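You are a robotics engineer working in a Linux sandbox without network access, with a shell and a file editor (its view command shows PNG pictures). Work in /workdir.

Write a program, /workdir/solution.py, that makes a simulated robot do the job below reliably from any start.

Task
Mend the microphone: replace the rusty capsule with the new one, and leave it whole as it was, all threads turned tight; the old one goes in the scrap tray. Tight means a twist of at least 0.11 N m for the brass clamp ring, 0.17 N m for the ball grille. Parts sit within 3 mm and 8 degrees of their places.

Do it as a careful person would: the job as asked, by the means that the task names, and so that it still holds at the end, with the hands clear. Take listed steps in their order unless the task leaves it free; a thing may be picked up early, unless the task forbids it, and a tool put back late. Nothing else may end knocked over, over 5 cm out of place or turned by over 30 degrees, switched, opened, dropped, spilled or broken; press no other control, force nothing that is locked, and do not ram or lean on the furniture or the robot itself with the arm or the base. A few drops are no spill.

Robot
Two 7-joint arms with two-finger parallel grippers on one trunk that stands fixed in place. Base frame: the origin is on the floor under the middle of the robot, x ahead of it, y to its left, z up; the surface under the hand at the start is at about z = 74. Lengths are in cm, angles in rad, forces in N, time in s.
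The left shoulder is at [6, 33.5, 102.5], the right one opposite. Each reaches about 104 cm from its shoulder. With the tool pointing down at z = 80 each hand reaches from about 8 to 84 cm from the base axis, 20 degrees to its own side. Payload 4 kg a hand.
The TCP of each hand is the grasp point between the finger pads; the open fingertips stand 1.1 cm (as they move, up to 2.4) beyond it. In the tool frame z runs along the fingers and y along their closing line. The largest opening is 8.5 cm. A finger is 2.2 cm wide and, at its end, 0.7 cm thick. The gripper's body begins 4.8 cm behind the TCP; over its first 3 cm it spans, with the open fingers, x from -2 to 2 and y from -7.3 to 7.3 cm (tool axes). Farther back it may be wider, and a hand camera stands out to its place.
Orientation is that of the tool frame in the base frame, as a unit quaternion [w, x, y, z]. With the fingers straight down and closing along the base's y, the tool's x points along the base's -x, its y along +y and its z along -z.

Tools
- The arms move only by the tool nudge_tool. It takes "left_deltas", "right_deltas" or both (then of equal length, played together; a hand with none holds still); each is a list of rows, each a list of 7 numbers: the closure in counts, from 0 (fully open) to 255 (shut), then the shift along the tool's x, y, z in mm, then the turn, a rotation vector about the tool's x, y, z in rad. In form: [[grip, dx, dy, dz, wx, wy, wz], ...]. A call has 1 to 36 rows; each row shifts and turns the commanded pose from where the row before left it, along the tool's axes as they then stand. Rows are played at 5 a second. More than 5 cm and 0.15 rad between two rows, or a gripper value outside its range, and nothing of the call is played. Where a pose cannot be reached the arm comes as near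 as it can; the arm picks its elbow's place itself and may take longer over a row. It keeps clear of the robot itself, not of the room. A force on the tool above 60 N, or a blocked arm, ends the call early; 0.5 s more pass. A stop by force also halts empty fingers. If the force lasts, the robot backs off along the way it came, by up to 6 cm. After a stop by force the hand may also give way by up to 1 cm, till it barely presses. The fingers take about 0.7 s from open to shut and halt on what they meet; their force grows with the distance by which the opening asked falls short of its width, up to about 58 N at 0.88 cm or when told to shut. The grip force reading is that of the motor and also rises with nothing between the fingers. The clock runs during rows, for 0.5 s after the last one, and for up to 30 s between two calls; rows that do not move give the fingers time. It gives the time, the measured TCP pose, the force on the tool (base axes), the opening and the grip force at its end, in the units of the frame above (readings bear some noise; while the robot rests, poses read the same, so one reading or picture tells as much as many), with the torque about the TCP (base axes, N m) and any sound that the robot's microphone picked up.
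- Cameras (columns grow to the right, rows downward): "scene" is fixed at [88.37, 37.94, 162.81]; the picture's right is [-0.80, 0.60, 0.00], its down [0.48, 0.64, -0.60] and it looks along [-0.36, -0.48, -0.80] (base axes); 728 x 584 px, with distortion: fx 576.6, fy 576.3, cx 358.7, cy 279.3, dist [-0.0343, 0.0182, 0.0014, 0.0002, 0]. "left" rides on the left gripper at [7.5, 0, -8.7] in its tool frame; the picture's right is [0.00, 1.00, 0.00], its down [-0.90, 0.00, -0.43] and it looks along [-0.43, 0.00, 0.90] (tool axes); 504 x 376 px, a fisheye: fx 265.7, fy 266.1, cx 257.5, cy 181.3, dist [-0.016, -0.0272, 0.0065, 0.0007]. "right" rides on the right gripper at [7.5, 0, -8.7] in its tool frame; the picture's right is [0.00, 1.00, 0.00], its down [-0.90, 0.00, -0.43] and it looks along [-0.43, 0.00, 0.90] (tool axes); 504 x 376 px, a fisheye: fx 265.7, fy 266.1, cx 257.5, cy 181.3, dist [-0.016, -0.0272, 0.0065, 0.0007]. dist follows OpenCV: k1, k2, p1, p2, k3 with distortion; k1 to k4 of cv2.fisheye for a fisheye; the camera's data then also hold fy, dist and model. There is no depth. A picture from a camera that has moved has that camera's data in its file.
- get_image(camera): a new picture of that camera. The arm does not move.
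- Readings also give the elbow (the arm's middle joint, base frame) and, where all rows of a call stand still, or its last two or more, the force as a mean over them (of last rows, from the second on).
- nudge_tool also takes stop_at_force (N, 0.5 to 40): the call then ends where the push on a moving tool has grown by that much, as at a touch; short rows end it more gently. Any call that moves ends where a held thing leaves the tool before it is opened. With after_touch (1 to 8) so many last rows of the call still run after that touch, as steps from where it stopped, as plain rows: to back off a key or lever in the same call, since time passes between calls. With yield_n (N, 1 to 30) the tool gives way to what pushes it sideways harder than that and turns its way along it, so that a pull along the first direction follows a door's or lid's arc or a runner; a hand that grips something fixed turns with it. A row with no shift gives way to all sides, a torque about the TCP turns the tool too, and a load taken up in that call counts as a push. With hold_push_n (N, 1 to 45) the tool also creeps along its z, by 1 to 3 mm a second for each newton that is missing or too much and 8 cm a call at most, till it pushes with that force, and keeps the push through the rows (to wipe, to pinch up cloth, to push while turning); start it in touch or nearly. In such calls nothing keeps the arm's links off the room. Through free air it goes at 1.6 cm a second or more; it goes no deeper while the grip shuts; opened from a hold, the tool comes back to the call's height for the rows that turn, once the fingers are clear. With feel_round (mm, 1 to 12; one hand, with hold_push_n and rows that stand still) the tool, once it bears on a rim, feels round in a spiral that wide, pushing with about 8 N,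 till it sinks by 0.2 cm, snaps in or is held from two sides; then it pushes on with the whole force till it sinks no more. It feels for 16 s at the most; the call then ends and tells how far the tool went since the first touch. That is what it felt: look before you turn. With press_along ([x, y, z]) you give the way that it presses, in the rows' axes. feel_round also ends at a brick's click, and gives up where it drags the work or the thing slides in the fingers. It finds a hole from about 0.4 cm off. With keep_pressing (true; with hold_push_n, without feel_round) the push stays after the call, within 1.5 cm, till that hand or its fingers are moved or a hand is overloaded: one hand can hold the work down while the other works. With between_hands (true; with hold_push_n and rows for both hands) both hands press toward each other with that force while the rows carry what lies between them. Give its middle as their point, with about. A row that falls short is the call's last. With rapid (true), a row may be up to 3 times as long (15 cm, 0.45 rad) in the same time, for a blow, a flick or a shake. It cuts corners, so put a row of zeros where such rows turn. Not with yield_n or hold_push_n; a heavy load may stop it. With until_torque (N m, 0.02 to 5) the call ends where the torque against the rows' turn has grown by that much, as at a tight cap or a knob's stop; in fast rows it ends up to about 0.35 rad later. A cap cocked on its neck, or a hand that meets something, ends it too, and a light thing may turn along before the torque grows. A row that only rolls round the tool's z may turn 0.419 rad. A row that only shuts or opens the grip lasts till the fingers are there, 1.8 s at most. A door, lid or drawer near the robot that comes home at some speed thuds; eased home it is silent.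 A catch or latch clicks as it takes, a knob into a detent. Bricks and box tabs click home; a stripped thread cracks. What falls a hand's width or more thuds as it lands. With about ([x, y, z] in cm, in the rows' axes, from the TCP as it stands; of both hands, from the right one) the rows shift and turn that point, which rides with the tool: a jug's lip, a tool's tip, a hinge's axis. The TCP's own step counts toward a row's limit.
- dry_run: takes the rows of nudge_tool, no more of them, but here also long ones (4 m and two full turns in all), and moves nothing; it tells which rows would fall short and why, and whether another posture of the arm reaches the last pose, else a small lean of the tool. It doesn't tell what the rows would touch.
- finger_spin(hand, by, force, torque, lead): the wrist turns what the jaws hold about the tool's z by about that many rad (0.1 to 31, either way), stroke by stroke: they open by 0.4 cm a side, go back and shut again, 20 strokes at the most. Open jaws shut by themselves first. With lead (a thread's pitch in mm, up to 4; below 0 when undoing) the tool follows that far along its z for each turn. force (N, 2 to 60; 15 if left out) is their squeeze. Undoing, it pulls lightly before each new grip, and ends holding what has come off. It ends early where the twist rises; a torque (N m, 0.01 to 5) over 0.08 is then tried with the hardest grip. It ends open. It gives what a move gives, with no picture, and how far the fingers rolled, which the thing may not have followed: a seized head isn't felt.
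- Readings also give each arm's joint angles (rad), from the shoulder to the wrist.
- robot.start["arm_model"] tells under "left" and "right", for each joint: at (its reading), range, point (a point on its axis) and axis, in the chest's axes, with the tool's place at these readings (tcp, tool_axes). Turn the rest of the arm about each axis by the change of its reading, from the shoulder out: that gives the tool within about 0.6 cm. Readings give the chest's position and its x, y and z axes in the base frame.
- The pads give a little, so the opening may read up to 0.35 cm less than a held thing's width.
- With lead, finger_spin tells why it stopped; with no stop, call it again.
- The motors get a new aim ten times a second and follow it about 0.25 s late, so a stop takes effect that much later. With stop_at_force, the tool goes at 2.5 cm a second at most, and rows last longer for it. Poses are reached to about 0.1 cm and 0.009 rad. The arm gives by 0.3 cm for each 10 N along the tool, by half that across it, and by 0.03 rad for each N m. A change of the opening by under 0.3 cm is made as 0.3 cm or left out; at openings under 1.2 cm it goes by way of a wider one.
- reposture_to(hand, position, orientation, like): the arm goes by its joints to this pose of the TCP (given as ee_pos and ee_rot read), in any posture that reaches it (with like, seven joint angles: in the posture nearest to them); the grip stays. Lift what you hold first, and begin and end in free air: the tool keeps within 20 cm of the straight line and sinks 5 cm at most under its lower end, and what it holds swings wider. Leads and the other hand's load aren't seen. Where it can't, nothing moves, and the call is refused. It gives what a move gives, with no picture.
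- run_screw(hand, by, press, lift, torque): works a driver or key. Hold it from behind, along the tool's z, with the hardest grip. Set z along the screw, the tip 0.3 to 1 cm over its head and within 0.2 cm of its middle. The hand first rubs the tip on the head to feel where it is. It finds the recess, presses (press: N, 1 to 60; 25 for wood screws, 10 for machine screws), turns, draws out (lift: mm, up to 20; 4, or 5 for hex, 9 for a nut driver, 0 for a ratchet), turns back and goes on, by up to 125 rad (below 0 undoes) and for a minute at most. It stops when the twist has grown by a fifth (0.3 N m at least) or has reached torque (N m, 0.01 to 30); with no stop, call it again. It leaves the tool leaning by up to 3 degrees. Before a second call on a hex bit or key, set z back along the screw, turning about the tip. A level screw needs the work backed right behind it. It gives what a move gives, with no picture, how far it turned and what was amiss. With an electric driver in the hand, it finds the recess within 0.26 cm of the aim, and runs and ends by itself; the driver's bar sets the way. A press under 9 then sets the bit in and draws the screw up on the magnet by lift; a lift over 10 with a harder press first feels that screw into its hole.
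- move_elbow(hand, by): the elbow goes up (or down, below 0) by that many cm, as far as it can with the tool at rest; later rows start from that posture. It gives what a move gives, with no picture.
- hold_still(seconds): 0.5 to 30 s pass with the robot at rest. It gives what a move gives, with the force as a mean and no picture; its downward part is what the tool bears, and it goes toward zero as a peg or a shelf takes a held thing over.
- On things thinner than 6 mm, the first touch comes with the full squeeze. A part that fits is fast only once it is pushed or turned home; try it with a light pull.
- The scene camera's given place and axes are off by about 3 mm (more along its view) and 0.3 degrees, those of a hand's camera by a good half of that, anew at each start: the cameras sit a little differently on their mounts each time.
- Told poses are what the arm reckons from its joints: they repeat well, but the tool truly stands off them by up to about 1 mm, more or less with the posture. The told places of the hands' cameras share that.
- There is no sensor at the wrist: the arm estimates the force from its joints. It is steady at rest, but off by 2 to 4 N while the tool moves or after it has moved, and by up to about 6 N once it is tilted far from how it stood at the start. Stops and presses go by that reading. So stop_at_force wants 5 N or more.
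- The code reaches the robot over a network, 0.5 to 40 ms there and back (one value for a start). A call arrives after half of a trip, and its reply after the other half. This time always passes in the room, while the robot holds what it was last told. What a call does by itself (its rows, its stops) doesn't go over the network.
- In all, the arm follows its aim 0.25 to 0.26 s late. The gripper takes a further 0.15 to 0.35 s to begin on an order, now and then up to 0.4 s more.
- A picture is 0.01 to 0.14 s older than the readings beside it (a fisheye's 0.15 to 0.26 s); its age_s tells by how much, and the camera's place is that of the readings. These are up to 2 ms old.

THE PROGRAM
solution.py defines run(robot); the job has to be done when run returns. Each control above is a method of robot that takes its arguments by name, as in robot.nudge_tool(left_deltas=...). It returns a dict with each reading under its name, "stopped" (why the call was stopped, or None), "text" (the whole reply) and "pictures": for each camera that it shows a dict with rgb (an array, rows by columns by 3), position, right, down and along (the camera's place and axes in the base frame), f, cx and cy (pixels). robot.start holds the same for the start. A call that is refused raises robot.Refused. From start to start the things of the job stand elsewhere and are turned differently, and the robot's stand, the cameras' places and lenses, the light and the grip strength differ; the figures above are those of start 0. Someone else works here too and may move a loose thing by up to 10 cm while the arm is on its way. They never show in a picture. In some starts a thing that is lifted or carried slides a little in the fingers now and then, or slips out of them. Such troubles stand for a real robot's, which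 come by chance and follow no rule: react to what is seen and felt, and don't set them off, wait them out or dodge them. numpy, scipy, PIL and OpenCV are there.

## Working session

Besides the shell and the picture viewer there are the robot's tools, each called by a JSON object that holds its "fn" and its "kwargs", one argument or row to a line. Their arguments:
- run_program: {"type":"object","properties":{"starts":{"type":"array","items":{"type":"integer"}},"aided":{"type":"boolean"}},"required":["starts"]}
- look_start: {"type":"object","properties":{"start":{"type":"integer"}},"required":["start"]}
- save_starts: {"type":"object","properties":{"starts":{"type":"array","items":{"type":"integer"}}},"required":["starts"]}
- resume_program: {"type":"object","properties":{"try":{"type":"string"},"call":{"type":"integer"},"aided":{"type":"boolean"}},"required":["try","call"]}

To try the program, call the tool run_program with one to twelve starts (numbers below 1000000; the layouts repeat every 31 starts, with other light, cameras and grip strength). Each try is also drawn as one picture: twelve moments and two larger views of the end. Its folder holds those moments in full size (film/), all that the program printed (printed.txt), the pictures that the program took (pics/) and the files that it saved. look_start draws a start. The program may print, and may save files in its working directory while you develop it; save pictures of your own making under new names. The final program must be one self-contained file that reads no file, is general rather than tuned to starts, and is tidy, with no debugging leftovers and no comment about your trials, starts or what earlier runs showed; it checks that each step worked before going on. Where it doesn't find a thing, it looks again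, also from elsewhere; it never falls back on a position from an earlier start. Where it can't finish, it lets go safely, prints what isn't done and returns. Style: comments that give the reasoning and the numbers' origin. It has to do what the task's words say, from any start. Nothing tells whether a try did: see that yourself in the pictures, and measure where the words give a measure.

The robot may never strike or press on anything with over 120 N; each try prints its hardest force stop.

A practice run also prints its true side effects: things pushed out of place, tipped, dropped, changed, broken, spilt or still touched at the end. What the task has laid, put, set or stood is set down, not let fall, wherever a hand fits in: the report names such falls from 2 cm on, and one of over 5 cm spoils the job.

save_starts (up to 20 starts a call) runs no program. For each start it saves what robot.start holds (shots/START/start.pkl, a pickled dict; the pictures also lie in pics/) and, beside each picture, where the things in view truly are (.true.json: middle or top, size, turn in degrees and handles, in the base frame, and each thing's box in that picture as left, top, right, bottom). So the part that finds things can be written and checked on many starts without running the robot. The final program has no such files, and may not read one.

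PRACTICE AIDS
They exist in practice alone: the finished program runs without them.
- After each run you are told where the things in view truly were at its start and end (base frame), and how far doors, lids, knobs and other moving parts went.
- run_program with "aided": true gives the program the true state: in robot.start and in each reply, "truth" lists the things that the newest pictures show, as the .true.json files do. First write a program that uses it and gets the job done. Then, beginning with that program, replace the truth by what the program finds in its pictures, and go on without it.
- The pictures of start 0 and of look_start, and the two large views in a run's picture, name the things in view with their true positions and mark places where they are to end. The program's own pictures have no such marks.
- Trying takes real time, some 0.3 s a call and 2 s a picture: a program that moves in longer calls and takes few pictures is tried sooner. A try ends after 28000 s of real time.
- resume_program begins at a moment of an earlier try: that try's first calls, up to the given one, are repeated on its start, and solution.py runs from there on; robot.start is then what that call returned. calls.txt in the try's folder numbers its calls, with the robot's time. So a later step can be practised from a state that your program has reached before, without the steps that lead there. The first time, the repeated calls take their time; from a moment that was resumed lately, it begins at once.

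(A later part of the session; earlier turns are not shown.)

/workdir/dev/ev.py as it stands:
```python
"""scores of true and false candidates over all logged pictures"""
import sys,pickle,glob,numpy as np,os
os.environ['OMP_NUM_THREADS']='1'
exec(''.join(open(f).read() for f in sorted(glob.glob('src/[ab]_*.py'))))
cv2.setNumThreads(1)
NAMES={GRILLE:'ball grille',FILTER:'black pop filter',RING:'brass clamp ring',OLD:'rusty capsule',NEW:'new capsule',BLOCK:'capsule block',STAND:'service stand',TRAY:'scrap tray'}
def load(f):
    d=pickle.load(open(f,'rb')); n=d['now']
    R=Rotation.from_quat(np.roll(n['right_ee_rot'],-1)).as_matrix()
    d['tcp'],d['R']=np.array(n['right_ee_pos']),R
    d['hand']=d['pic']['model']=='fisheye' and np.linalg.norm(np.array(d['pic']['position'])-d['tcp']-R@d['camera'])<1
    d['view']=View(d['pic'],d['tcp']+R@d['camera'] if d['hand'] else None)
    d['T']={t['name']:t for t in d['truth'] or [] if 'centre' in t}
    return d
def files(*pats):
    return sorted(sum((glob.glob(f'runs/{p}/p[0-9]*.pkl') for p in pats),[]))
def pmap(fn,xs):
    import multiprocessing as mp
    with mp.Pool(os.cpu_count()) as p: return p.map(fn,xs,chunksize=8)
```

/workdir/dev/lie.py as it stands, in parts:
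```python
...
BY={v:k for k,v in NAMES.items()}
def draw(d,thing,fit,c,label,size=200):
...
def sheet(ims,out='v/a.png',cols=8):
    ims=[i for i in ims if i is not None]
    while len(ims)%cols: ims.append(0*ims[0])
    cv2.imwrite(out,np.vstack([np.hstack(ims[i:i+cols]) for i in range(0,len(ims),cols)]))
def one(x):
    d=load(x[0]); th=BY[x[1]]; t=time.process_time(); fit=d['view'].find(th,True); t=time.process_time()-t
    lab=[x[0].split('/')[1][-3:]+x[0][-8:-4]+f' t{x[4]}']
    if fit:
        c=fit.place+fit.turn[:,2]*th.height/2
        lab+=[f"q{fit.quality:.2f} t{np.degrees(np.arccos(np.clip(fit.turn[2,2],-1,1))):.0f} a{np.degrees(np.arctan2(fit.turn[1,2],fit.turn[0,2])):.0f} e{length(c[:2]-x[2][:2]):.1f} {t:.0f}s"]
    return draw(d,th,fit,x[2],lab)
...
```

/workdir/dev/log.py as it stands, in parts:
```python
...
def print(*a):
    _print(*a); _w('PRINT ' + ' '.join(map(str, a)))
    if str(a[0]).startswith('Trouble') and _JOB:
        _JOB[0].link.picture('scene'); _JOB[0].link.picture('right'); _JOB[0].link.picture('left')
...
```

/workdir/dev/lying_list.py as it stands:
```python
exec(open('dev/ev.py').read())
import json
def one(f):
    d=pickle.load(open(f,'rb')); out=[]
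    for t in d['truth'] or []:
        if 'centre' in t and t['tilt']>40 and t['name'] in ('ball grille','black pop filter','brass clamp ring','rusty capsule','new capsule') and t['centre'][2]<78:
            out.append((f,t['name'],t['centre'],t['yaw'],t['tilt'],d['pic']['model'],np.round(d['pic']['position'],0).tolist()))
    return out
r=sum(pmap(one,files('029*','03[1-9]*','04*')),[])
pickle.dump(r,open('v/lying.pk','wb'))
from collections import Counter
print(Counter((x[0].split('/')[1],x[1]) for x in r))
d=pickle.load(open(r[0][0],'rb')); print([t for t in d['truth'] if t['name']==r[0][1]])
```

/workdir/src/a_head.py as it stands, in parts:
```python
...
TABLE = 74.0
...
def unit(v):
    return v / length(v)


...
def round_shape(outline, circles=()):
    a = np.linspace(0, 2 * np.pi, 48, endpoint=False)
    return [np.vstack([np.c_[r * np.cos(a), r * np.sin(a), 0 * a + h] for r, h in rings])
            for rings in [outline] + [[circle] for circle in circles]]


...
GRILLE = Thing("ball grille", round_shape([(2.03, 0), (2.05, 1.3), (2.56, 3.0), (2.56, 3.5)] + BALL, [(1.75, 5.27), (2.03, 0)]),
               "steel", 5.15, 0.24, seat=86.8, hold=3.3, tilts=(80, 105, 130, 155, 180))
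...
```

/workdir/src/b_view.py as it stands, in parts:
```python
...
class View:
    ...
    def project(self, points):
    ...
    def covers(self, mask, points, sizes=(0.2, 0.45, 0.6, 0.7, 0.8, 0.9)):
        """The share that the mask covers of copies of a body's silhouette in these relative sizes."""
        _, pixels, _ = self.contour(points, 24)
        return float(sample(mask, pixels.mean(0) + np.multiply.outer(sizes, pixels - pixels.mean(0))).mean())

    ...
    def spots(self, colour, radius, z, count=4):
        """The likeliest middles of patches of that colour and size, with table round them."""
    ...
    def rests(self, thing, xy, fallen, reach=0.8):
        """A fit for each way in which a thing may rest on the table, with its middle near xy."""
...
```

```bash
cd /workdir; sed -i "s/files('029\*','03\[1-9\]\*','04\*')/files('029*','03[1-9]*','04*')/" dev/lying_list.py; python3 dev/lying_list.py >/dev/null; cat > dev/crops.py <<'EOF'
exec(open('dev/lie.py').read().split("def one(x)")[0])
r=pickle.load(open('v/lying.pk','rb'))
sel=[x for x in r if x[0].split('/')[1].startswith('043') and sys.argv[1] in x[1]]
ims=[]; last=None
for x in sel:
    d=load(x[0])
    if not d['hand'] or sys.argv[2] not in d['where']: continue
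    key=(x[0][:17],x[4],tuple(np.round(x[2])))
    if key==last and len(sys.argv)>3: continue
    p=d['view'].project(np.array(x[2],float))
    if not (20<p[0]<484 and 20<p[1]<300): continue
    last=key
    ims.append(draw(d,BY[x[1]],None,x[2],[x[0].split('/')[1][-3:]+x[0][-8:-4]+f' t{x[4]}'],160))
print(len(ims)); sheet(ims[:96],cols=12)
EOF
python3 dev/crops.py grille search u; cp v/a.png v/c.png; python3 dev/crops.py grille posture u; python3 -c "
import cv2,numpy as np
cv2.imwrite('v/a.png',np.vstack([cv2.imread('v/c.png'),cv2.imread('v/a.png')]))"
```

```text
30
29
```

View /workdir/v/a.png

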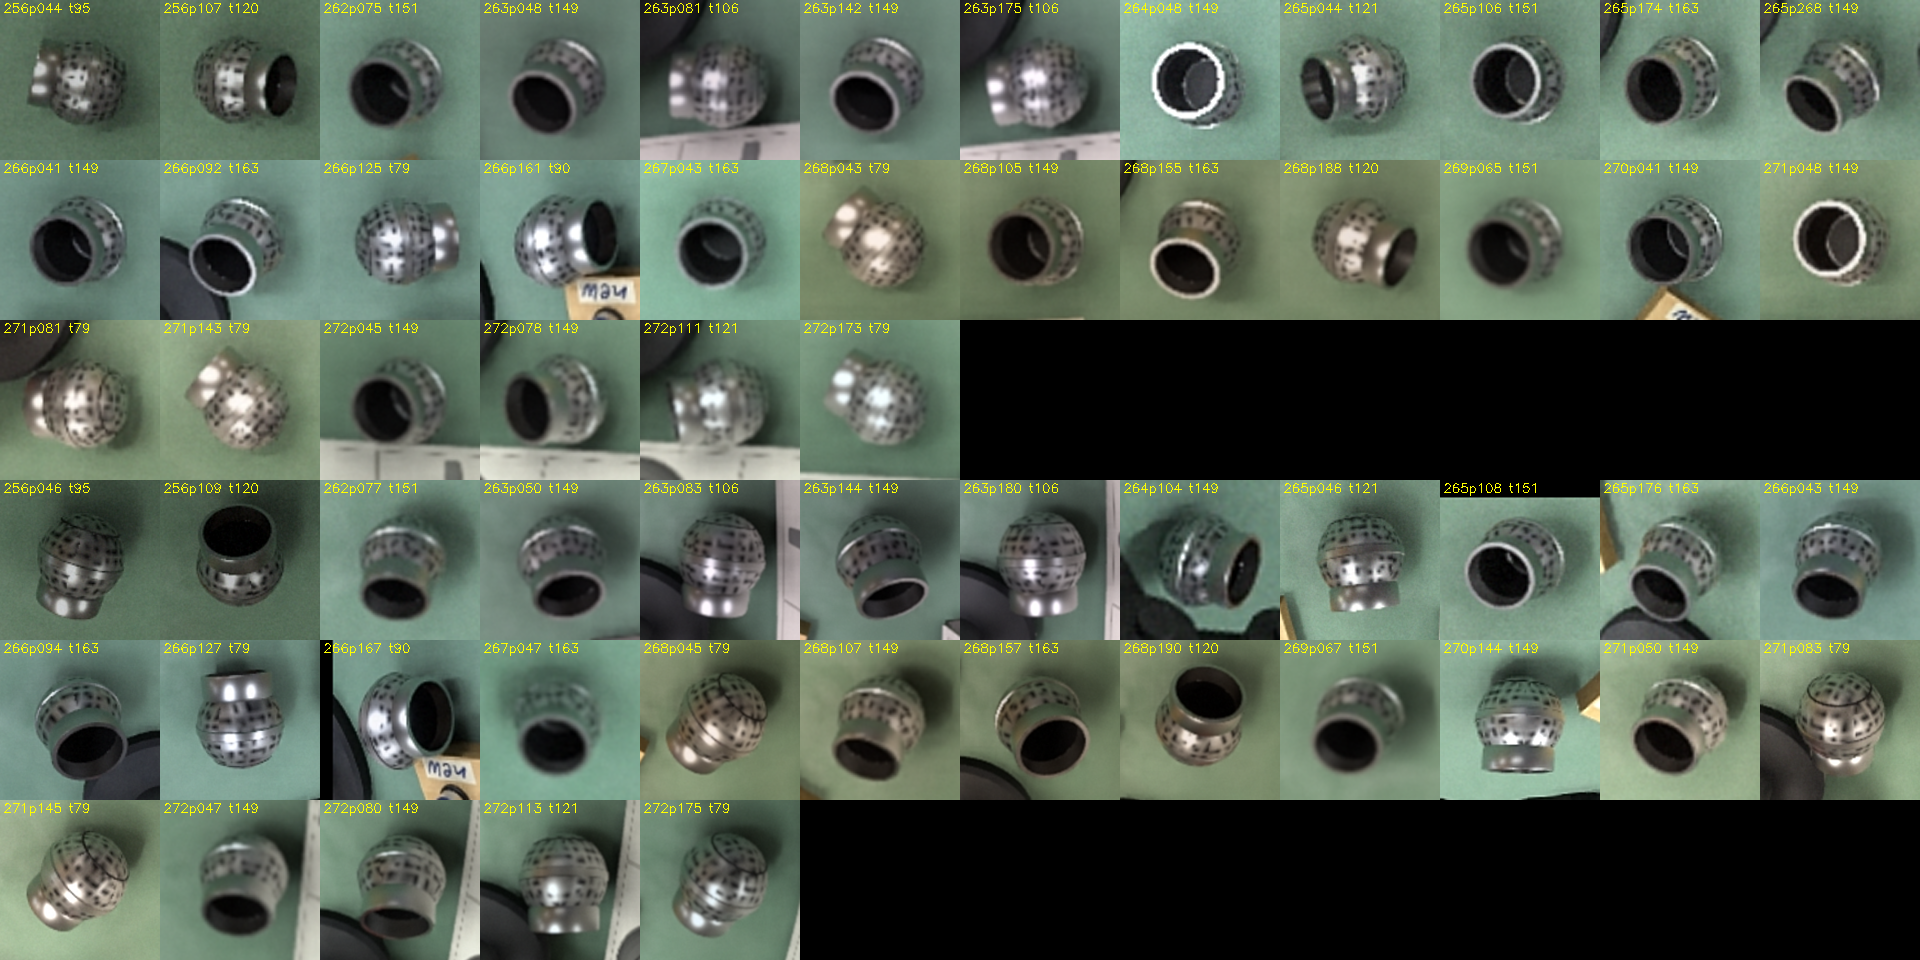

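```bash
cd /workdir; cat > dev/cand.py <<'EOF'
exec(open('dev/lie.py').read().split("def one(x)")[0])
OPENING=round_shape([(1.7,0)])[0]
def one(f):
    d=load(f); v=d['view']; th=GRILLE; t=d['T'].get('ball grille')
    if 'search' not in d['where'] or 'grille' not in d['where']: return None
    v.colours['grey']=(v.colours['steel']>0)|v.colours['black']
    xx,xy,yy=[cv2.GaussianBlur(v.slopes[...,i],(0,0),2.5) for i in range(3)]
    mesh=np.sqrt(np.maximum(0,(xx+yy)/2-np.hypot((xx-yy)/2,xy)))
    out=[]
    for c in v.spots('grey',th.width/2,TABLE+th.height/2):
        for fit in v.rests(th,c,True,1+th.width/8):
            body=th.shape[0]@fit.turn.T+fit.place
            if fit.quality<.15: continue
            out.append(dict(c=fit.place+2.9*fit.turn[:,2],tilt=np.degrees(np.arccos(np.clip(fit.turn[2,2],-1,1))),q=fit.quality,fit=tuple(fit),
              steel=v.covers(v.colours['steel'],body),grey=v.covers(v.colours['grey'],body),black=v.covers(v.colours['black'],body),wood=v.covers(v.colours['wood'],body),
              alone=v.covers(v.table,body,(1.2,1.35)),mesh=v.covers(mesh>.2,body),mesh3=v.covers(mesh>.3,body),face=-unit(v.eye-fit.place)@fit.turn[:,2],
              hole=v.covers(v.colours['black'],OPENING@fit.turn.T+fit.place)))
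    return dict(f=f,hand=d['hand'],truth=t,c=out,axis=d['T'].get('service stand',{}).get('centre'))
if __name__=='__main__':
    r=[x for x in pmap(one,files('043*','042_start256')) if x]
    pickle.dump(r,open('v/cand.pk','wb')); print(len(r))
EOF
time python3 dev/cand.py
```

```text
64
real	1m54.124s
user	3m26.896s
sys	0m12.998s
```

```bash
cd /workdir; ls; ls dev; wc -l src/* src_v4/*; cat mk.sh
```

```text
__pycache__
dev
keep
mk.sh
pics
runs
shots
solution.py
src
src_v0
src_v1
src_v2
src_v3
src_v4
start0
v
bias.py
cam.py
cand.py
circ.py
crops.py
drops.py
e1.py
e2.py
e3.py
e4.py
e5.py
ev.py
fake.py
fflip.py
filt.py
flie.py
flip.py
gaps.py
ins.py
lg.sh
lib.py
lie.py
log.py
low.py
lying_list.py
mont.py
ov.py
pull.py
pulltest.py
r43.py
sag.py
shots.py
slack.py
slant.py
slides.py
state.py
stick.py
stop.py
t1.py
t2.py
topple.py
truth.py
turns.py
wind.py
    80 src/a_head.py
   210 src/b_view.py
   159 src/c_arm.py
   649 src/d_job.py
    80 src_v4/a_head.py
   195 src_v4/b_view.py
   157 src_v4/c_arm.py
   580 src_v4/d_job.py
  2110 total
#!/bin/bash
# mk.sh [extra dev files]: builds solution.py from src/
cat src/[a-z]_*.py "$@" > solution.py; python3 -m py_compile solution.py
```

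```bash
cd /workdir; cat src/a_head.py src/b_view.py
```

```text
"""Replace the capsule of a vocal microphone that stands in a service stand.

The handle sits loose in its stand, so the left hand holds it from the side while the right hand
works from above: grille, pop filter and clamp ring come off and are parked on the table, the rusty
capsule goes to the scrap tray, the new one is pushed home, and the parts go back in reverse order.
Lengths are in cm and in the base frame, angles in rad, forces in N, twists in N m.
"""
import time
from collections import namedtuple

import cv2
import numpy as np
from scipy.spatial.transform import Rotation

TABLE = 74.0
UP = np.array([0.0, 0.0, 1.0])


def rot(vector):
    return Rotation.from_rotvec(vector).as_matrix()


def rotvec(matrix):
    return Rotation.from_matrix(matrix).as_rotvec()


def at(xy, z):
    return np.array([xy[0], xy[1], z], float)


def length(v):
    return float(np.linalg.norm(v))


def unit(v):
    return v / length(v)


# A shape is a list of point sets: first its body, of which the silhouette shows, then sharp circles
# on its top or under its foot. Heights count from its foot. All sizes were measured in the hand cameras' pictures.
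def round_shape(outline, circles=()):
    a = np.linspace(0, 2 * np.pi, 48, endpoint=False)
    return [np.vstack([np.c_[r * np.cos(a), r * np.sin(a), 0 * a + h] for r, h in rings])
            for rings in [outline] + [[circle] for circle in circles]]


def box_shape(x, y, z):
    return [np.array([[i * x, j * y, k * z] for i in (-0.5, 0.5) for j in (-0.5, 0.5) for k in (0, 1)])]


# A thing is found by its colour, the width of its patch in a plan of the table, and the least score
# that tells it from look-alikes. A part also has its seat (the height of its foot on the microphone)
# and its hold, the height of the TCP over its foot. The fingertips reach 2.4 cm beyond the TCP, so
# these holds keep them 0.2 cm over the ring's foot and the capsule's flange, and 0.7 cm over the foot
# of the filter, which sits on a ring of its own width.
class Thing:
    def __init__(self, name, shape, colour, width, least, seat=None, hold=None, tilts=()):
        self.name, self.shape, self.colour, self.width, self.least = name, shape, colour, width, least
        self.seat, self.hold, self.height = seat, hold, shape[0][:, 2].max()
        self.tilts = np.radians(tilts)  # at which it can come to rest after a fall


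BALL = [(2.5 * np.cos(a), 3.25 + 2.5 * np.sin(a)) for a in np.radians([-45, -25, 25, 45, 65, 85])]
GRILLE = Thing("ball grille", round_shape([(2.03, 0), (2.05, 1.3), (2.56, 3.0), (2.56, 3.5)] + BALL, [(1.75, 5.27), (2.03, 0)]),
               "steel", 5.15, 0.24, seat=86.8, hold=3.3, tilts=(80, 105, 130, 155, 180))
FILTER = Thing("pop filter", round_shape([(1.6, 0), (1.6, 2.3), (1.4, 2.7)]), "black", 3.17, 0.5, seat=89.0, hold=3.1, tilts=(90, 180))
RING = Thing("clamp ring", round_shape([(1.55, 0), (1.55, 1.35)], [(1.03, 1.35), (1.26, 0)]), "brass", 3.17, 0.5, seat=87.6, hold=2.6, tilts=(180,))
CAPSULE = round_shape([(0.58, 0), (1.17, 0.9), (1.17, 1.2), (0.98, 3.5), (0.9, 3.6)], [(0.91, 3.6)])
OLD = Thing("rusty capsule", CAPSULE, "rust", 1.96, 0.33, seat=87.5, hold=3.85, tilts=(95,))
NEW = Thing("new capsule", CAPSULE, "blue", 1.96, 0.15, seat=87.5, hold=3.85, tilts=(95,))
# The bare top of the handle: two threaded steps and the capsule's socket.
NECK = Thing("neck", round_shape([(1.88, 0), (1.88, 0.6), (1.77, 1.35), (1.28, 2.2)], [(0.7, 2.2), (1.28, 2.2), (1.77, 1.35)]),
             "steel", 3.76, 0.33, seat=86.2)
STAND = Thing("stand", round_shape([(5.96, 0), (5.96, 1.4), (5.76, 1.6)]), "black", 10.0, 0.4)  # its foot plate
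BLOCK = Thing("wooden block", box_shape(6.0, 6.0, 1.8), "wood", 6.0, 0.4)
TRAY = Thing("scrap tray", box_shape(12.7, 8.7, 2.5), "red", 10.0, 0.6)
IN_BLOCK = TABLE + 0.9  # the foot of the new capsule as it waits in the block
TRAY_FLOOR = TABLE + 0.4


# ---------------------------------------------------------------------------------------- seeing

CELL = 0.25  # side of a cell in the plans of the table
PLAN = np.stack(np.meshgrid(np.arange(30, 100, CELL), np.arange(-65, 55, CELL), indexing="ij"), -1)

# Where a shape was found, how it is turned, and what share of its lines lie on edges in the picture.
Fit = namedtuple("Fit", "place turn quality")


def disc(radius):
    n = int(radius / CELL)
    return (np.hypot(*np.mgrid[-n:n + 1, -n:n + 1]) <= radius / CELL).astype(np.float32)


def share(mask, outer, inner=0.0):
    """For each cell of a plan, the share of the disc or annulus round it that the mask covers."""
    whole, hole = disc(outer), disc(inner) * (inner > 0)
    total = [cv2.filter2D(mask.astype(np.float32), -1, k, borderType=cv2.BORDER_CONSTANT)
             for k in (whole, hole)]
    return (total[0] - total[1]) / (whole.sum() - hole.sum())


def sample(image, pixels):
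    pixels = pixels.astype(np.float32)
    return cv2.remap(np.asarray(image, np.float32), pixels[..., 0], pixels[..., 1], cv2.INTER_LINEAR)


class View:
    """A picture with its camera. Things are told from the green table top by their colour."""

    def __init__(self, picture, eye=None):
        self.picture = picture
        self.eye = np.array(picture["position"] if eye is None else eye, float)
        self.axes = np.array([picture["right"], picture["down"], picture["along"]], float)
        rgb = cv2.GaussianBlur(picture["rgb"].astype(np.float32), (0, 0), 0.7)
        # After a square root, the grain is about as strong in dark as in light places.
        down, right = np.gradient(np.sqrt(rgb), axis=(0, 1))
        self.slopes = np.dstack([np.sum(a * b, 2) for a, b in ((right, right), (right, down), (down, down))])
        # Ratios of the channels hold in shadow; the offset keeps the grain of black things small.
        log = np.log(rgb + 12)
        colour = np.dstack([log[..., 0] - log[..., 1], log[..., 1] - log[..., 2], log.mean(2)])
        seen = self.plan(colour)[::4, ::4].reshape(-1, 3)
        green = seen[(seen[:, 0] < -0.12) & (seen[:, 1] > -0.05)]
        # Each picture has its own cast and exposure, so all colours count from the table's.
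        table = np.median(green, 0) if len(green) > 50 else np.array([-0.3, 0.15, 4.9])
        redder, yellower, lighter = np.moveaxis(colour - table, 2, 0)
        self.table = (np.abs(redder) < 0.16) & (np.abs(yellower) < 0.14) & (lighter > -0.85)
        self.colours = {name: mask & ~self.table for name, mask in dict(
            black=(lighter < -0.45) & (redder < 0.55) & (yellower < 0.15),
            red=(redder > 0.7) & (yellower < 0.25),
            wood=(redder > 0.15) & (redder < 0.9) & (yellower > -0.03) & (lighter > -0.5),
            brass=yellower > 0.15,
            gold=(yellower > 0.27) & (lighter > -0.25),
            blue=yellower < -0.36,
            rust=(redder > 0.4) & (yellower > 0.1),
            steel=(redder < 0.55) & (yellower < 0.05) & (lighter > -0.45)).items()}
        # Bare metal mirrors the table and has dark holes, and the new capsule's blue band is narrow.
        for name, fill in (("steel", cv2.MORPH_CLOSE), ("blue", cv2.MORPH_DILATE)):
            self.colours[name] = cv2.morphologyEx(self.colours[name].astype(np.uint8), fill, disc(1.25).astype(np.uint8))

    def project(self, points):
        x, y, z = np.moveaxis((points - self.eye) @ self.axes.T, -1, 0)
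        k = self.picture["dist"]
        if self.picture["model"] == "fisheye":
            r = np.hypot(x, y) + 1e-9
            t = np.arctan2(r, z)
            s = t * np.polyval([k[3], k[2], k[1], k[0], 1], t * t) / r
            u, v, valid = x * s, y * s, t < 1.05  # beyond this angle the lens shows black
        else:
            valid = z > 1
            x, y = x / np.maximum(z, 1), y / np.maximum(z, 1)
            q = x * x + y * y
            s = np.polyval([k[4], k[1], k[0], 1], q)
            u = x * s + 2 * k[2] * x * y + k[3] * (q + 2 * x * x)
            v = y * s + k[2] * (q + 2 * y * y) + 2 * k[3] * x * y
        pixels = np.stack([self.picture["f"] * u + self.picture["cx"],
                           self.picture["fy"] * v + self.picture["cy"]], -1)
        return np.where(valid[..., None], pixels, -1e4)

    def plan(self, image, z=TABLE):
        """The image as it would look from straight above, if all it shows lay at height z."""
        return sample(image, self.project(np.dstack([PLAN, np.full(PLAN.shape[:2], z)])))

    def contour(self, points, count):
        """Evenly spaced points on the silhouette of a convex body, with pixels and outward normals."""
        rays = points - self.eye
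        along = unit(rays.mean(0))
        across = unit(np.cross(self.axes[1], along))
        flat = np.c_[rays @ across, rays @ np.cross(along, across)] / (rays @ along)[:, None]
        hull = cv2.convexHull((1000 * flat).astype(np.float32), returnPoints=False).ravel()
        hull = np.r_[hull, hull[0]]
        way = np.r_[0, np.cumsum(np.linalg.norm(np.diff(flat[hull], axis=0), axis=1))]
        stops = (np.arange(count) + 0.5) / count * way[-1]
        rim, ahead, behind = (np.stack([np.interp((stops + d * way[-1]) % way[-1], way, c)
                                        for c in points[hull].T], -1) for d in (0, 0.004, -0.004))
        pixels = self.project(rim)
        normals = (self.project(ahead) - self.project(behind))[:, ::-1] * [1, -1]
        normals /= np.linalg.norm(normals, axis=1, keepdims=True) + 1e-9
        return rim, pixels, normals * np.sign(np.sum(normals * (pixels - pixels.mean(0))))

    def lines(self, shape, place, turn):
        """Points along the lines of a shape that show, with pixels, normals and whether they are on its silhouette."""
        facing = unit(self.eye - place) @ turn[:, 2]  # a circle seen nearly edge-on would match any straight line
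        lines = [self.contour(points @ turn.T + place, 36 if i else 72) for i, points in enumerate(shape)
                 if i == 0 or (facing if points[:, 2].any() else -facing) > 0.4]
        rim, pixels, normals = (np.vstack(values) for values in zip(*lines))
        return rim, pixels, normals, np.arange(len(rim)) < 72

    def edge(self, pixels, normals, outer):
        """How steep the picture is along the normals, and how well (0 to 1) that fits a thing's edge.

        The grain makes slopes of up to 0.2, a clear edge 0.7 or more. A slope across the normal is
        a sign of texture, and a silhouette counts in full only where the table begins.
        """
        xx, xy, yy = np.moveaxis(sample(self.slopes, pixels), -1, 0)
        x, y = normals[:, :1], normals[:, 1:]
        square = np.clip(x * x * xx + 2 * x * y * xy + y * y * yy, 0, xx + yy)
        along, across = np.sqrt(square), np.sqrt(xx + yy - square)
        begins = sample(self.table, pixels + 2.5 * normals[:, None]) - sample(self.table, pixels - 2.5 * normals[:, None])
        return along, np.clip((along - across - 0.15) / 0.5, 0, 1) * np.where(outer[:, None] & (begins < 0.4), 0.4, 1)

    def fit(self, shape, place, turn=np.eye(3), reach=0.8, spin=False, lift=False):
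        """Slide a shape sideways till its lines lie on edges; if asked, also spin it about the vertical or lift it."""
        place = np.array(place, float)
        scale = self.picture["f"] / length(place + turn @ shape[0].mean(0) - self.eye)  # pixels a cm
        rim, pixels, normals, outer = self.lines(shape, place, turn)
        if pixels.min() < -1e3:
            return Fit(place, turn, 0.0)
        # First the best of all shifts within reach, so that a texture or a neighbour can't mislead.
        grid = np.linspace(-reach, reach, 2 * int(np.clip(reach * scale / 1.2, 2, 20)) + 1)
        shifts = np.stack(np.meshgrid(grid, grid), -1).reshape(-1, 2)
        motion = np.stack([self.project(rim + move) - pixels for move in 0.1 * np.eye(3)[:2]], 1) / 0.1
        votes = self.edge(pixels[:, None] + shifts @ motion, normals, outer)[1].sum(0)
        place += at(shifts[votes.argmax()], 0)
        # Then least squares on the edges nearby, with ever less weight for stray ones.
        steps = np.arange(-5, 5.1, 0.5)
        for width in ([4.0, 3.0, 3.0] if spin or lift else []) + [2.0, 1.4, 1.0, 1.0]:
            rim, pixels, normals, outer = self.lines(shape, place, turn)
            slope, weights = self.edge(pixels[:, None] + steps[:, None] * normals[:, None], normals, outer)
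            before, slope, after = slope[:, :-2], slope[:, 1:-1], slope[:, 2:]
            weights = weights[:, 1:-1] * ((slope > before) & (slope >= after))
            offsets = steps[1:-1] + 0.25 * np.clip((after - before) / (2 * slope - before - after + 1e-9), -1, 1)
            near = weights / (1 + (offsets / width) ** 2) ** 2
            offset, weight = offsets[np.arange(len(rim)), near.argmax(1)], near.max(1)
            moves = [[1, 0, 0], [0, 1, 0], UP * lift, np.cross(UP, rim - place) * spin]
            rates = np.stack([np.sum((self.project(rim + 0.01 * np.array(move)) - pixels) * normals, 1) / 0.01
                              for move in moves], 1)
            normal = rates.T @ (weight[:, None] * rates) + 0.01 * scale ** 2 * np.eye(4)
            step = np.linalg.solve(normal, rates.T @ (weight * offset))
            place, turn = place + step[:3], rot(step[3] * UP) @ turn
        return Fit(place, turn, float((weights * (np.abs(offsets) < 1.3)).max(1).mean()))

    def covers(self, mask, points, sizes=(0.2, 0.45, 0.6, 0.7, 0.8, 0.9)):
        """The share that the mask covers of copies of a body's silhouette in these relative sizes."""
        _, pixels, _ = self.contour(points, 24)
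        return float(sample(mask, pixels.mean(0) + np.multiply.outer(sizes, pixels - pixels.mean(0))).mean())

    def coloured(self, thing, place, turn=np.eye(3)):
        """The share of a thing's silhouette at that place that has its colour."""
        return self.covers(self.colours[thing.colour], thing.shape[0] @ turn.T + place)

    def spots(self, colour, radius, z, count=4):
        """The likeliest middles of patches of that colour and size, with table round them."""
        score = share(self.plan(self.colours[colour], z), radius)
        score *= share(self.plan(self.table, z), 1.5 * radius + 1.7, 1.5 * radius + 0.7)
        found = []
        while len(found) < count and score.max() > 0.12:
            found.append(PLAN[np.unravel_index(score.argmax(), score.shape)])
            score[np.linalg.norm(PLAN - found[-1], axis=2) < 2 * radius + 1] = 0
        return found

    def find_tray(self):
        """The rectangle round a red patch of the tray's size; its walls add up to 2 cm, and the fingers may hide a part."""
        red = (self.plan(self.colours["red"], TABLE + TRAY.height / 2) > 0.5).astype(np.uint8)
        for patch in cv2.findContours(red.T.copy(), cv2.RETR_EXTERNAL, cv2.CHAIN_APPROX_SIMPLE)[0]:
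            middle, sides, degrees = cv2.minAreaRect(patch)
            filled = cv2.contourArea(patch) / max(1, np.prod(sides))
            if np.abs(CELL * np.sort(sides) - (9.7, 13.7)).max() < 1.8 and filled > TRAY.least:
                yaw = np.radians(degrees + 90 * (sides[0] < sides[1]))
                return Fit(at(PLAN[0, 0] + CELL * np.array(middle), TABLE), rot(yaw * UP), filled)
        return None

    def rests(self, thing, xy, fallen, reach=0.8):
        """A fit for each way in which a thing may rest on the table, with its middle near xy."""
        turns = [rot(yaw * UP) for yaw in (np.arange(6) * np.pi / 12 if thing is BLOCK else [0])]
        turns += [rot(yaw * UP) @ rot([0, tilt, 0]) for tilt in thing.tilts if fallen
                  for yaw in np.arange(12 if tilt < 3 else 1) * np.pi / 6]
        for turn in turns:
            body = thing.shape[0] @ turn.T
            place = at(xy - thing.height / 2 * turn[:2, 2], TABLE - body[:, 2].min())
            fit = self.fit(thing.shape, place, turn, reach, spin=thing is BLOCK or abs(turn[2, 2]) < 0.99)
            if thing.shape is CAPSULE and fallen:
                foot = thing.shape[0][thing.shape[0][:, 2] < 1] @ fit.turn.T + fit.place
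                fit = fit._replace(quality=fit.quality * (0.5 + 0.7 * self.covers(self.colours["black"], foot)))
            yield fit

    def find(self, thing, fallen=False):
        """The best fit of a thing on the table, or None."""
        if thing is TRAY:
            return self.find_tray()
        radius = thing.width / 2
        best, best_score = None, thing.least
        for xy in self.spots(thing.colour, radius, TABLE + thing.height / 2):
            for fit in self.rests(thing, xy, fallen, 1 + radius / 4):
                alone = self.covers(self.table, thing.shape[0] @ fit.turn.T + fit.place, (1.2, 1.35))
                score = fit.quality * min(1, 2 * self.coloured(thing, fit.place, fit.turn)) * min(1, 1.4 * alone)
                if score > best_score:
                    best, best_score = fit._replace(quality=score), score
        return best
```

```bash
cd /workdir; cat src/c_arm.py
```

```text
# ---------------------------------------------------------------------------------------- moving

DOWN = np.diag([-1.0, 1.0, -1.0])  # the tool's axes with the fingers down, at yaw 0
HAND = 31.0  # from the wrist to the TCP, by the arm's model
REACH = 72.8  # from the shoulder to the wrist; stretched straight it is 73.5
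ROLL_END = 2.85  # the wrist rolls 3.05 rad either way
OPEN = 8.5
LIGHT, FIRM, HARD = 18, 30, 200  # grips, in N; the last is more than any gripper has

# The tool is turned by yaw about the vertical and then tipped over by the rotation vector lean; jaws
# is the opening asked for. What a target leaves out stays as it was, but a new place gets its own lean.
Pose = namedtuple("Pose", "place yaw lean jaws", defaults=[None] * 4)


class Trouble(Exception):
    """A step didn't work out."""


def axes_of(pose):
    return rot(pose.lean) @ rot(pose.yaw * UP) @ DOWN


class Link:
    """The robot with its latest readings, and what it has heard."""

    def __init__(self, robot):
        self.robot, self.now, self.sounds = robot, robot.start, ""
        self.strength = 58.0  # of the grippers; the first hard grip tells the true figure
        self.arms = Arm(self, "left"), Arm(self, "right")

    def call(self, control, **arguments):
        try:
            self.now = getattr(self.robot, control)(**arguments)
        except self.robot.Refused as reason:
            raise Trouble(f"a move was refused: {reason}") from None
        self.sounds += "".join(line for line in self.now["text"].split("\n") if line.startswith("heard"))

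    def picture(self, camera):
        time.sleep(0.3)  # a picture is up to 0.26 s old, and has to show the arm at rest
        reply = self.robot.get_image(camera=camera)
        self.now = {**self.now, **reply}
        return reply["pictures"][camera]

    def play(self, paths, **options):
        """Run arms through their lists of poses; True if a touch, a twist or the like ended that early."""
        for first in range(0, max(map(len, paths.values())), 36):
            batch = {arm: poses[first:first + 36] for arm, poses in paths.items()}
            self.call("nudge_tool", **{f"{arm.side}_deltas": arm.rows(poses) for arm, poses in batch.items()}, **options)
            if self.now["stopped"] or "feel_round" in options:
                # Now the rows of both arms count from where the tools stand.
                for arm in self.arms:
                    arm.aim = min(batch.get(arm) or [arm.aim], key=arm.miss)
                    arm.correct(1.0)
                return True
            for arm, poses in batch.items():
                arm.aim = poses[-1]
        return False


class Arm:
    """One arm. Rows count from the commanded pose, not the measured one, so that pose is kept here."""

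    def __init__(self, link, side):
        self.link, self.side = link, side
        self.shoulder = np.array([6.0, 33.0 if side == "left" else -33.0, 102.5])
        self.aim = Pose(self.place, 0.0, np.zeros(3), OPEN)
        self.correct(1.0)

    def reading(self, name):
        return np.array(self.link.now[f"{self.side}_{name}"], float)

    place = property(lambda self: self.reading("ee_pos"))
    axes = property(lambda self: Rotation.from_quat(np.roll(self.reading("ee_rot"), -1)).as_matrix())
    force = property(lambda self: self.reading("contact_force"))
    twist = property(lambda self: self.reading("torque")[2])
    opening = property(lambda self: float(self.reading("opening")))

    def miss(self, pose):
        return length(self.place - pose.place) + 10 * length(rotvec(self.axes.T @ axes_of(pose)))

    def correct(self, part):
        """Move what is taken for the commanded pose by that part of the way to the measured one."""
        aim = self.aim
        yaw = aim.yaw + rotvec(rot(aim.lean).T @ self.axes @ (rot(aim.yaw * UP) @ DOWN).T)[2]
        measured = self.place, yaw, rotvec(self.axes @ (rot(yaw * UP) @ DOWN).T)
        self.aim = Pose(*(a + part * (b - a) for a, b in zip(aim, measured)), aim.jaws)

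    def yaw_at(self, roll):
        """The yaw at which the right wrist stands at this roll."""
        return self.aim.yaw + roll - self.reading("joint angles")[6]

    def lean_for(self, place):
        """The least lean toward the shoulder that brings a place within reach; the farther, the more to spare."""
        out = unit(at(place - self.shoulder, 0))
        for angle in np.arange(0, 0.95, 0.004):
            lean = angle * np.cross(out, UP)
            if length(place + rot(lean) @ (HAND * UP) - self.shoulder) <= REACH - 5 * angle:
                break
        return lean

    def path(self, targets, step=4.0, roll=0.22):
        """The poses, row by row, on straight lines through the targets."""
        poses, start = [], self.aim
        for end in targets:
            if end.place is not None:
                place = np.array(end.place, float)
                end = end._replace(place=place, lean=self.lean_for(place) if end.lean is None else end.lean)
            end = Pose(*(a if b is None else b for a, b in zip(start, end)))
            way, tip, turn = length(end.place - start.place), length(end.lean - start.lean), abs(end.yaw - start.yaw)
            # A row may turn by 0.15 rad, or by more if it only rolls and shifts by less than 1 mm.
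            count = min(max(way / step, (tip + turn) / min(roll, 0.14)), max(way / min(step, 0.09), turn / roll, tip / 0.005))
            count = max(1, int(np.ceil(count - 1e-6)))
            poses += [Pose(*(a + (b - a) * (i + 1) / count for a, b in zip(start[:3], end)), end.jaws)
                      for i in range(count)]
            start = end
        return poses

    def rows(self, poses):
        return [[float(np.clip(255 * (1 - b.jaws / OPEN), 0, 255)),
                 *np.round(10 * axes_of(a).T @ (b.place - a.place), 6).tolist(),
                 *np.round(rotvec(axes_of(a).T @ axes_of(b)), 7).tolist()]
                for a, b in zip([self.aim] + poses, poses)]

    def play(self, *targets, step=4.0, roll=0.22, **options):
        """A move that may be in touch with something; True if it was stopped."""
        return self.link.play({self: self.path(targets, step, roll)}, **options)

    def go(self, *targets, step=4.0):
        """A move through free air, checked at its end."""
        if self.play(*targets, step=step):
            raise Trouble(f"the {self.side} arm {self.link.now['stopped']}")
        if self.miss(self.aim) > 1.0:
            self.correct(1.0)
            raise Trouble(f"the {self.side} arm fell short")
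        self.correct(0.3)  # a little each time, since the readings scatter by half a mm

    def take_posture(self, pose, joints):
        """The start may have the shoulder flipped, with its first joint near the end of its range."""
        turn = np.roll(Rotation.from_matrix(axes_of(pose)).as_quat(), 1)
        self.link.call("reposture_to", hand=self.side, position=list(pose.place), orientation=turn.tolist(), like=joints)
        self.aim = pose._replace(place=np.array(pose.place, float), jaws=self.aim.jaws)
        self.correct(1.0)

    def raised(self, by):
        return Pose(self.aim.place + by * UP, lean=self.aim.lean)

    def squeeze(self, width, force):
        """The grip begins 0.2 cm under a thing's width and has its whole strength 0.75 cm further on."""
        self.play(Pose(jaws=max(0, width - 0.2 - 0.75 * force / self.link.strength)))
        if not force:
            self.link.call("hold_still", seconds=1.0)  # foam resists at first, and gives way a moment later
        return self.holds(width)

    def holds(self, width):
        """Empty jaws read under 0.5 N and a rigid thing over 15; foam gives way, with about 5 N a cm."""
        force = self.reading("finger_force")
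        return force > 0.75 and -(0.3 if force > 15 else 1.3) < self.opening - width < 0.3
```

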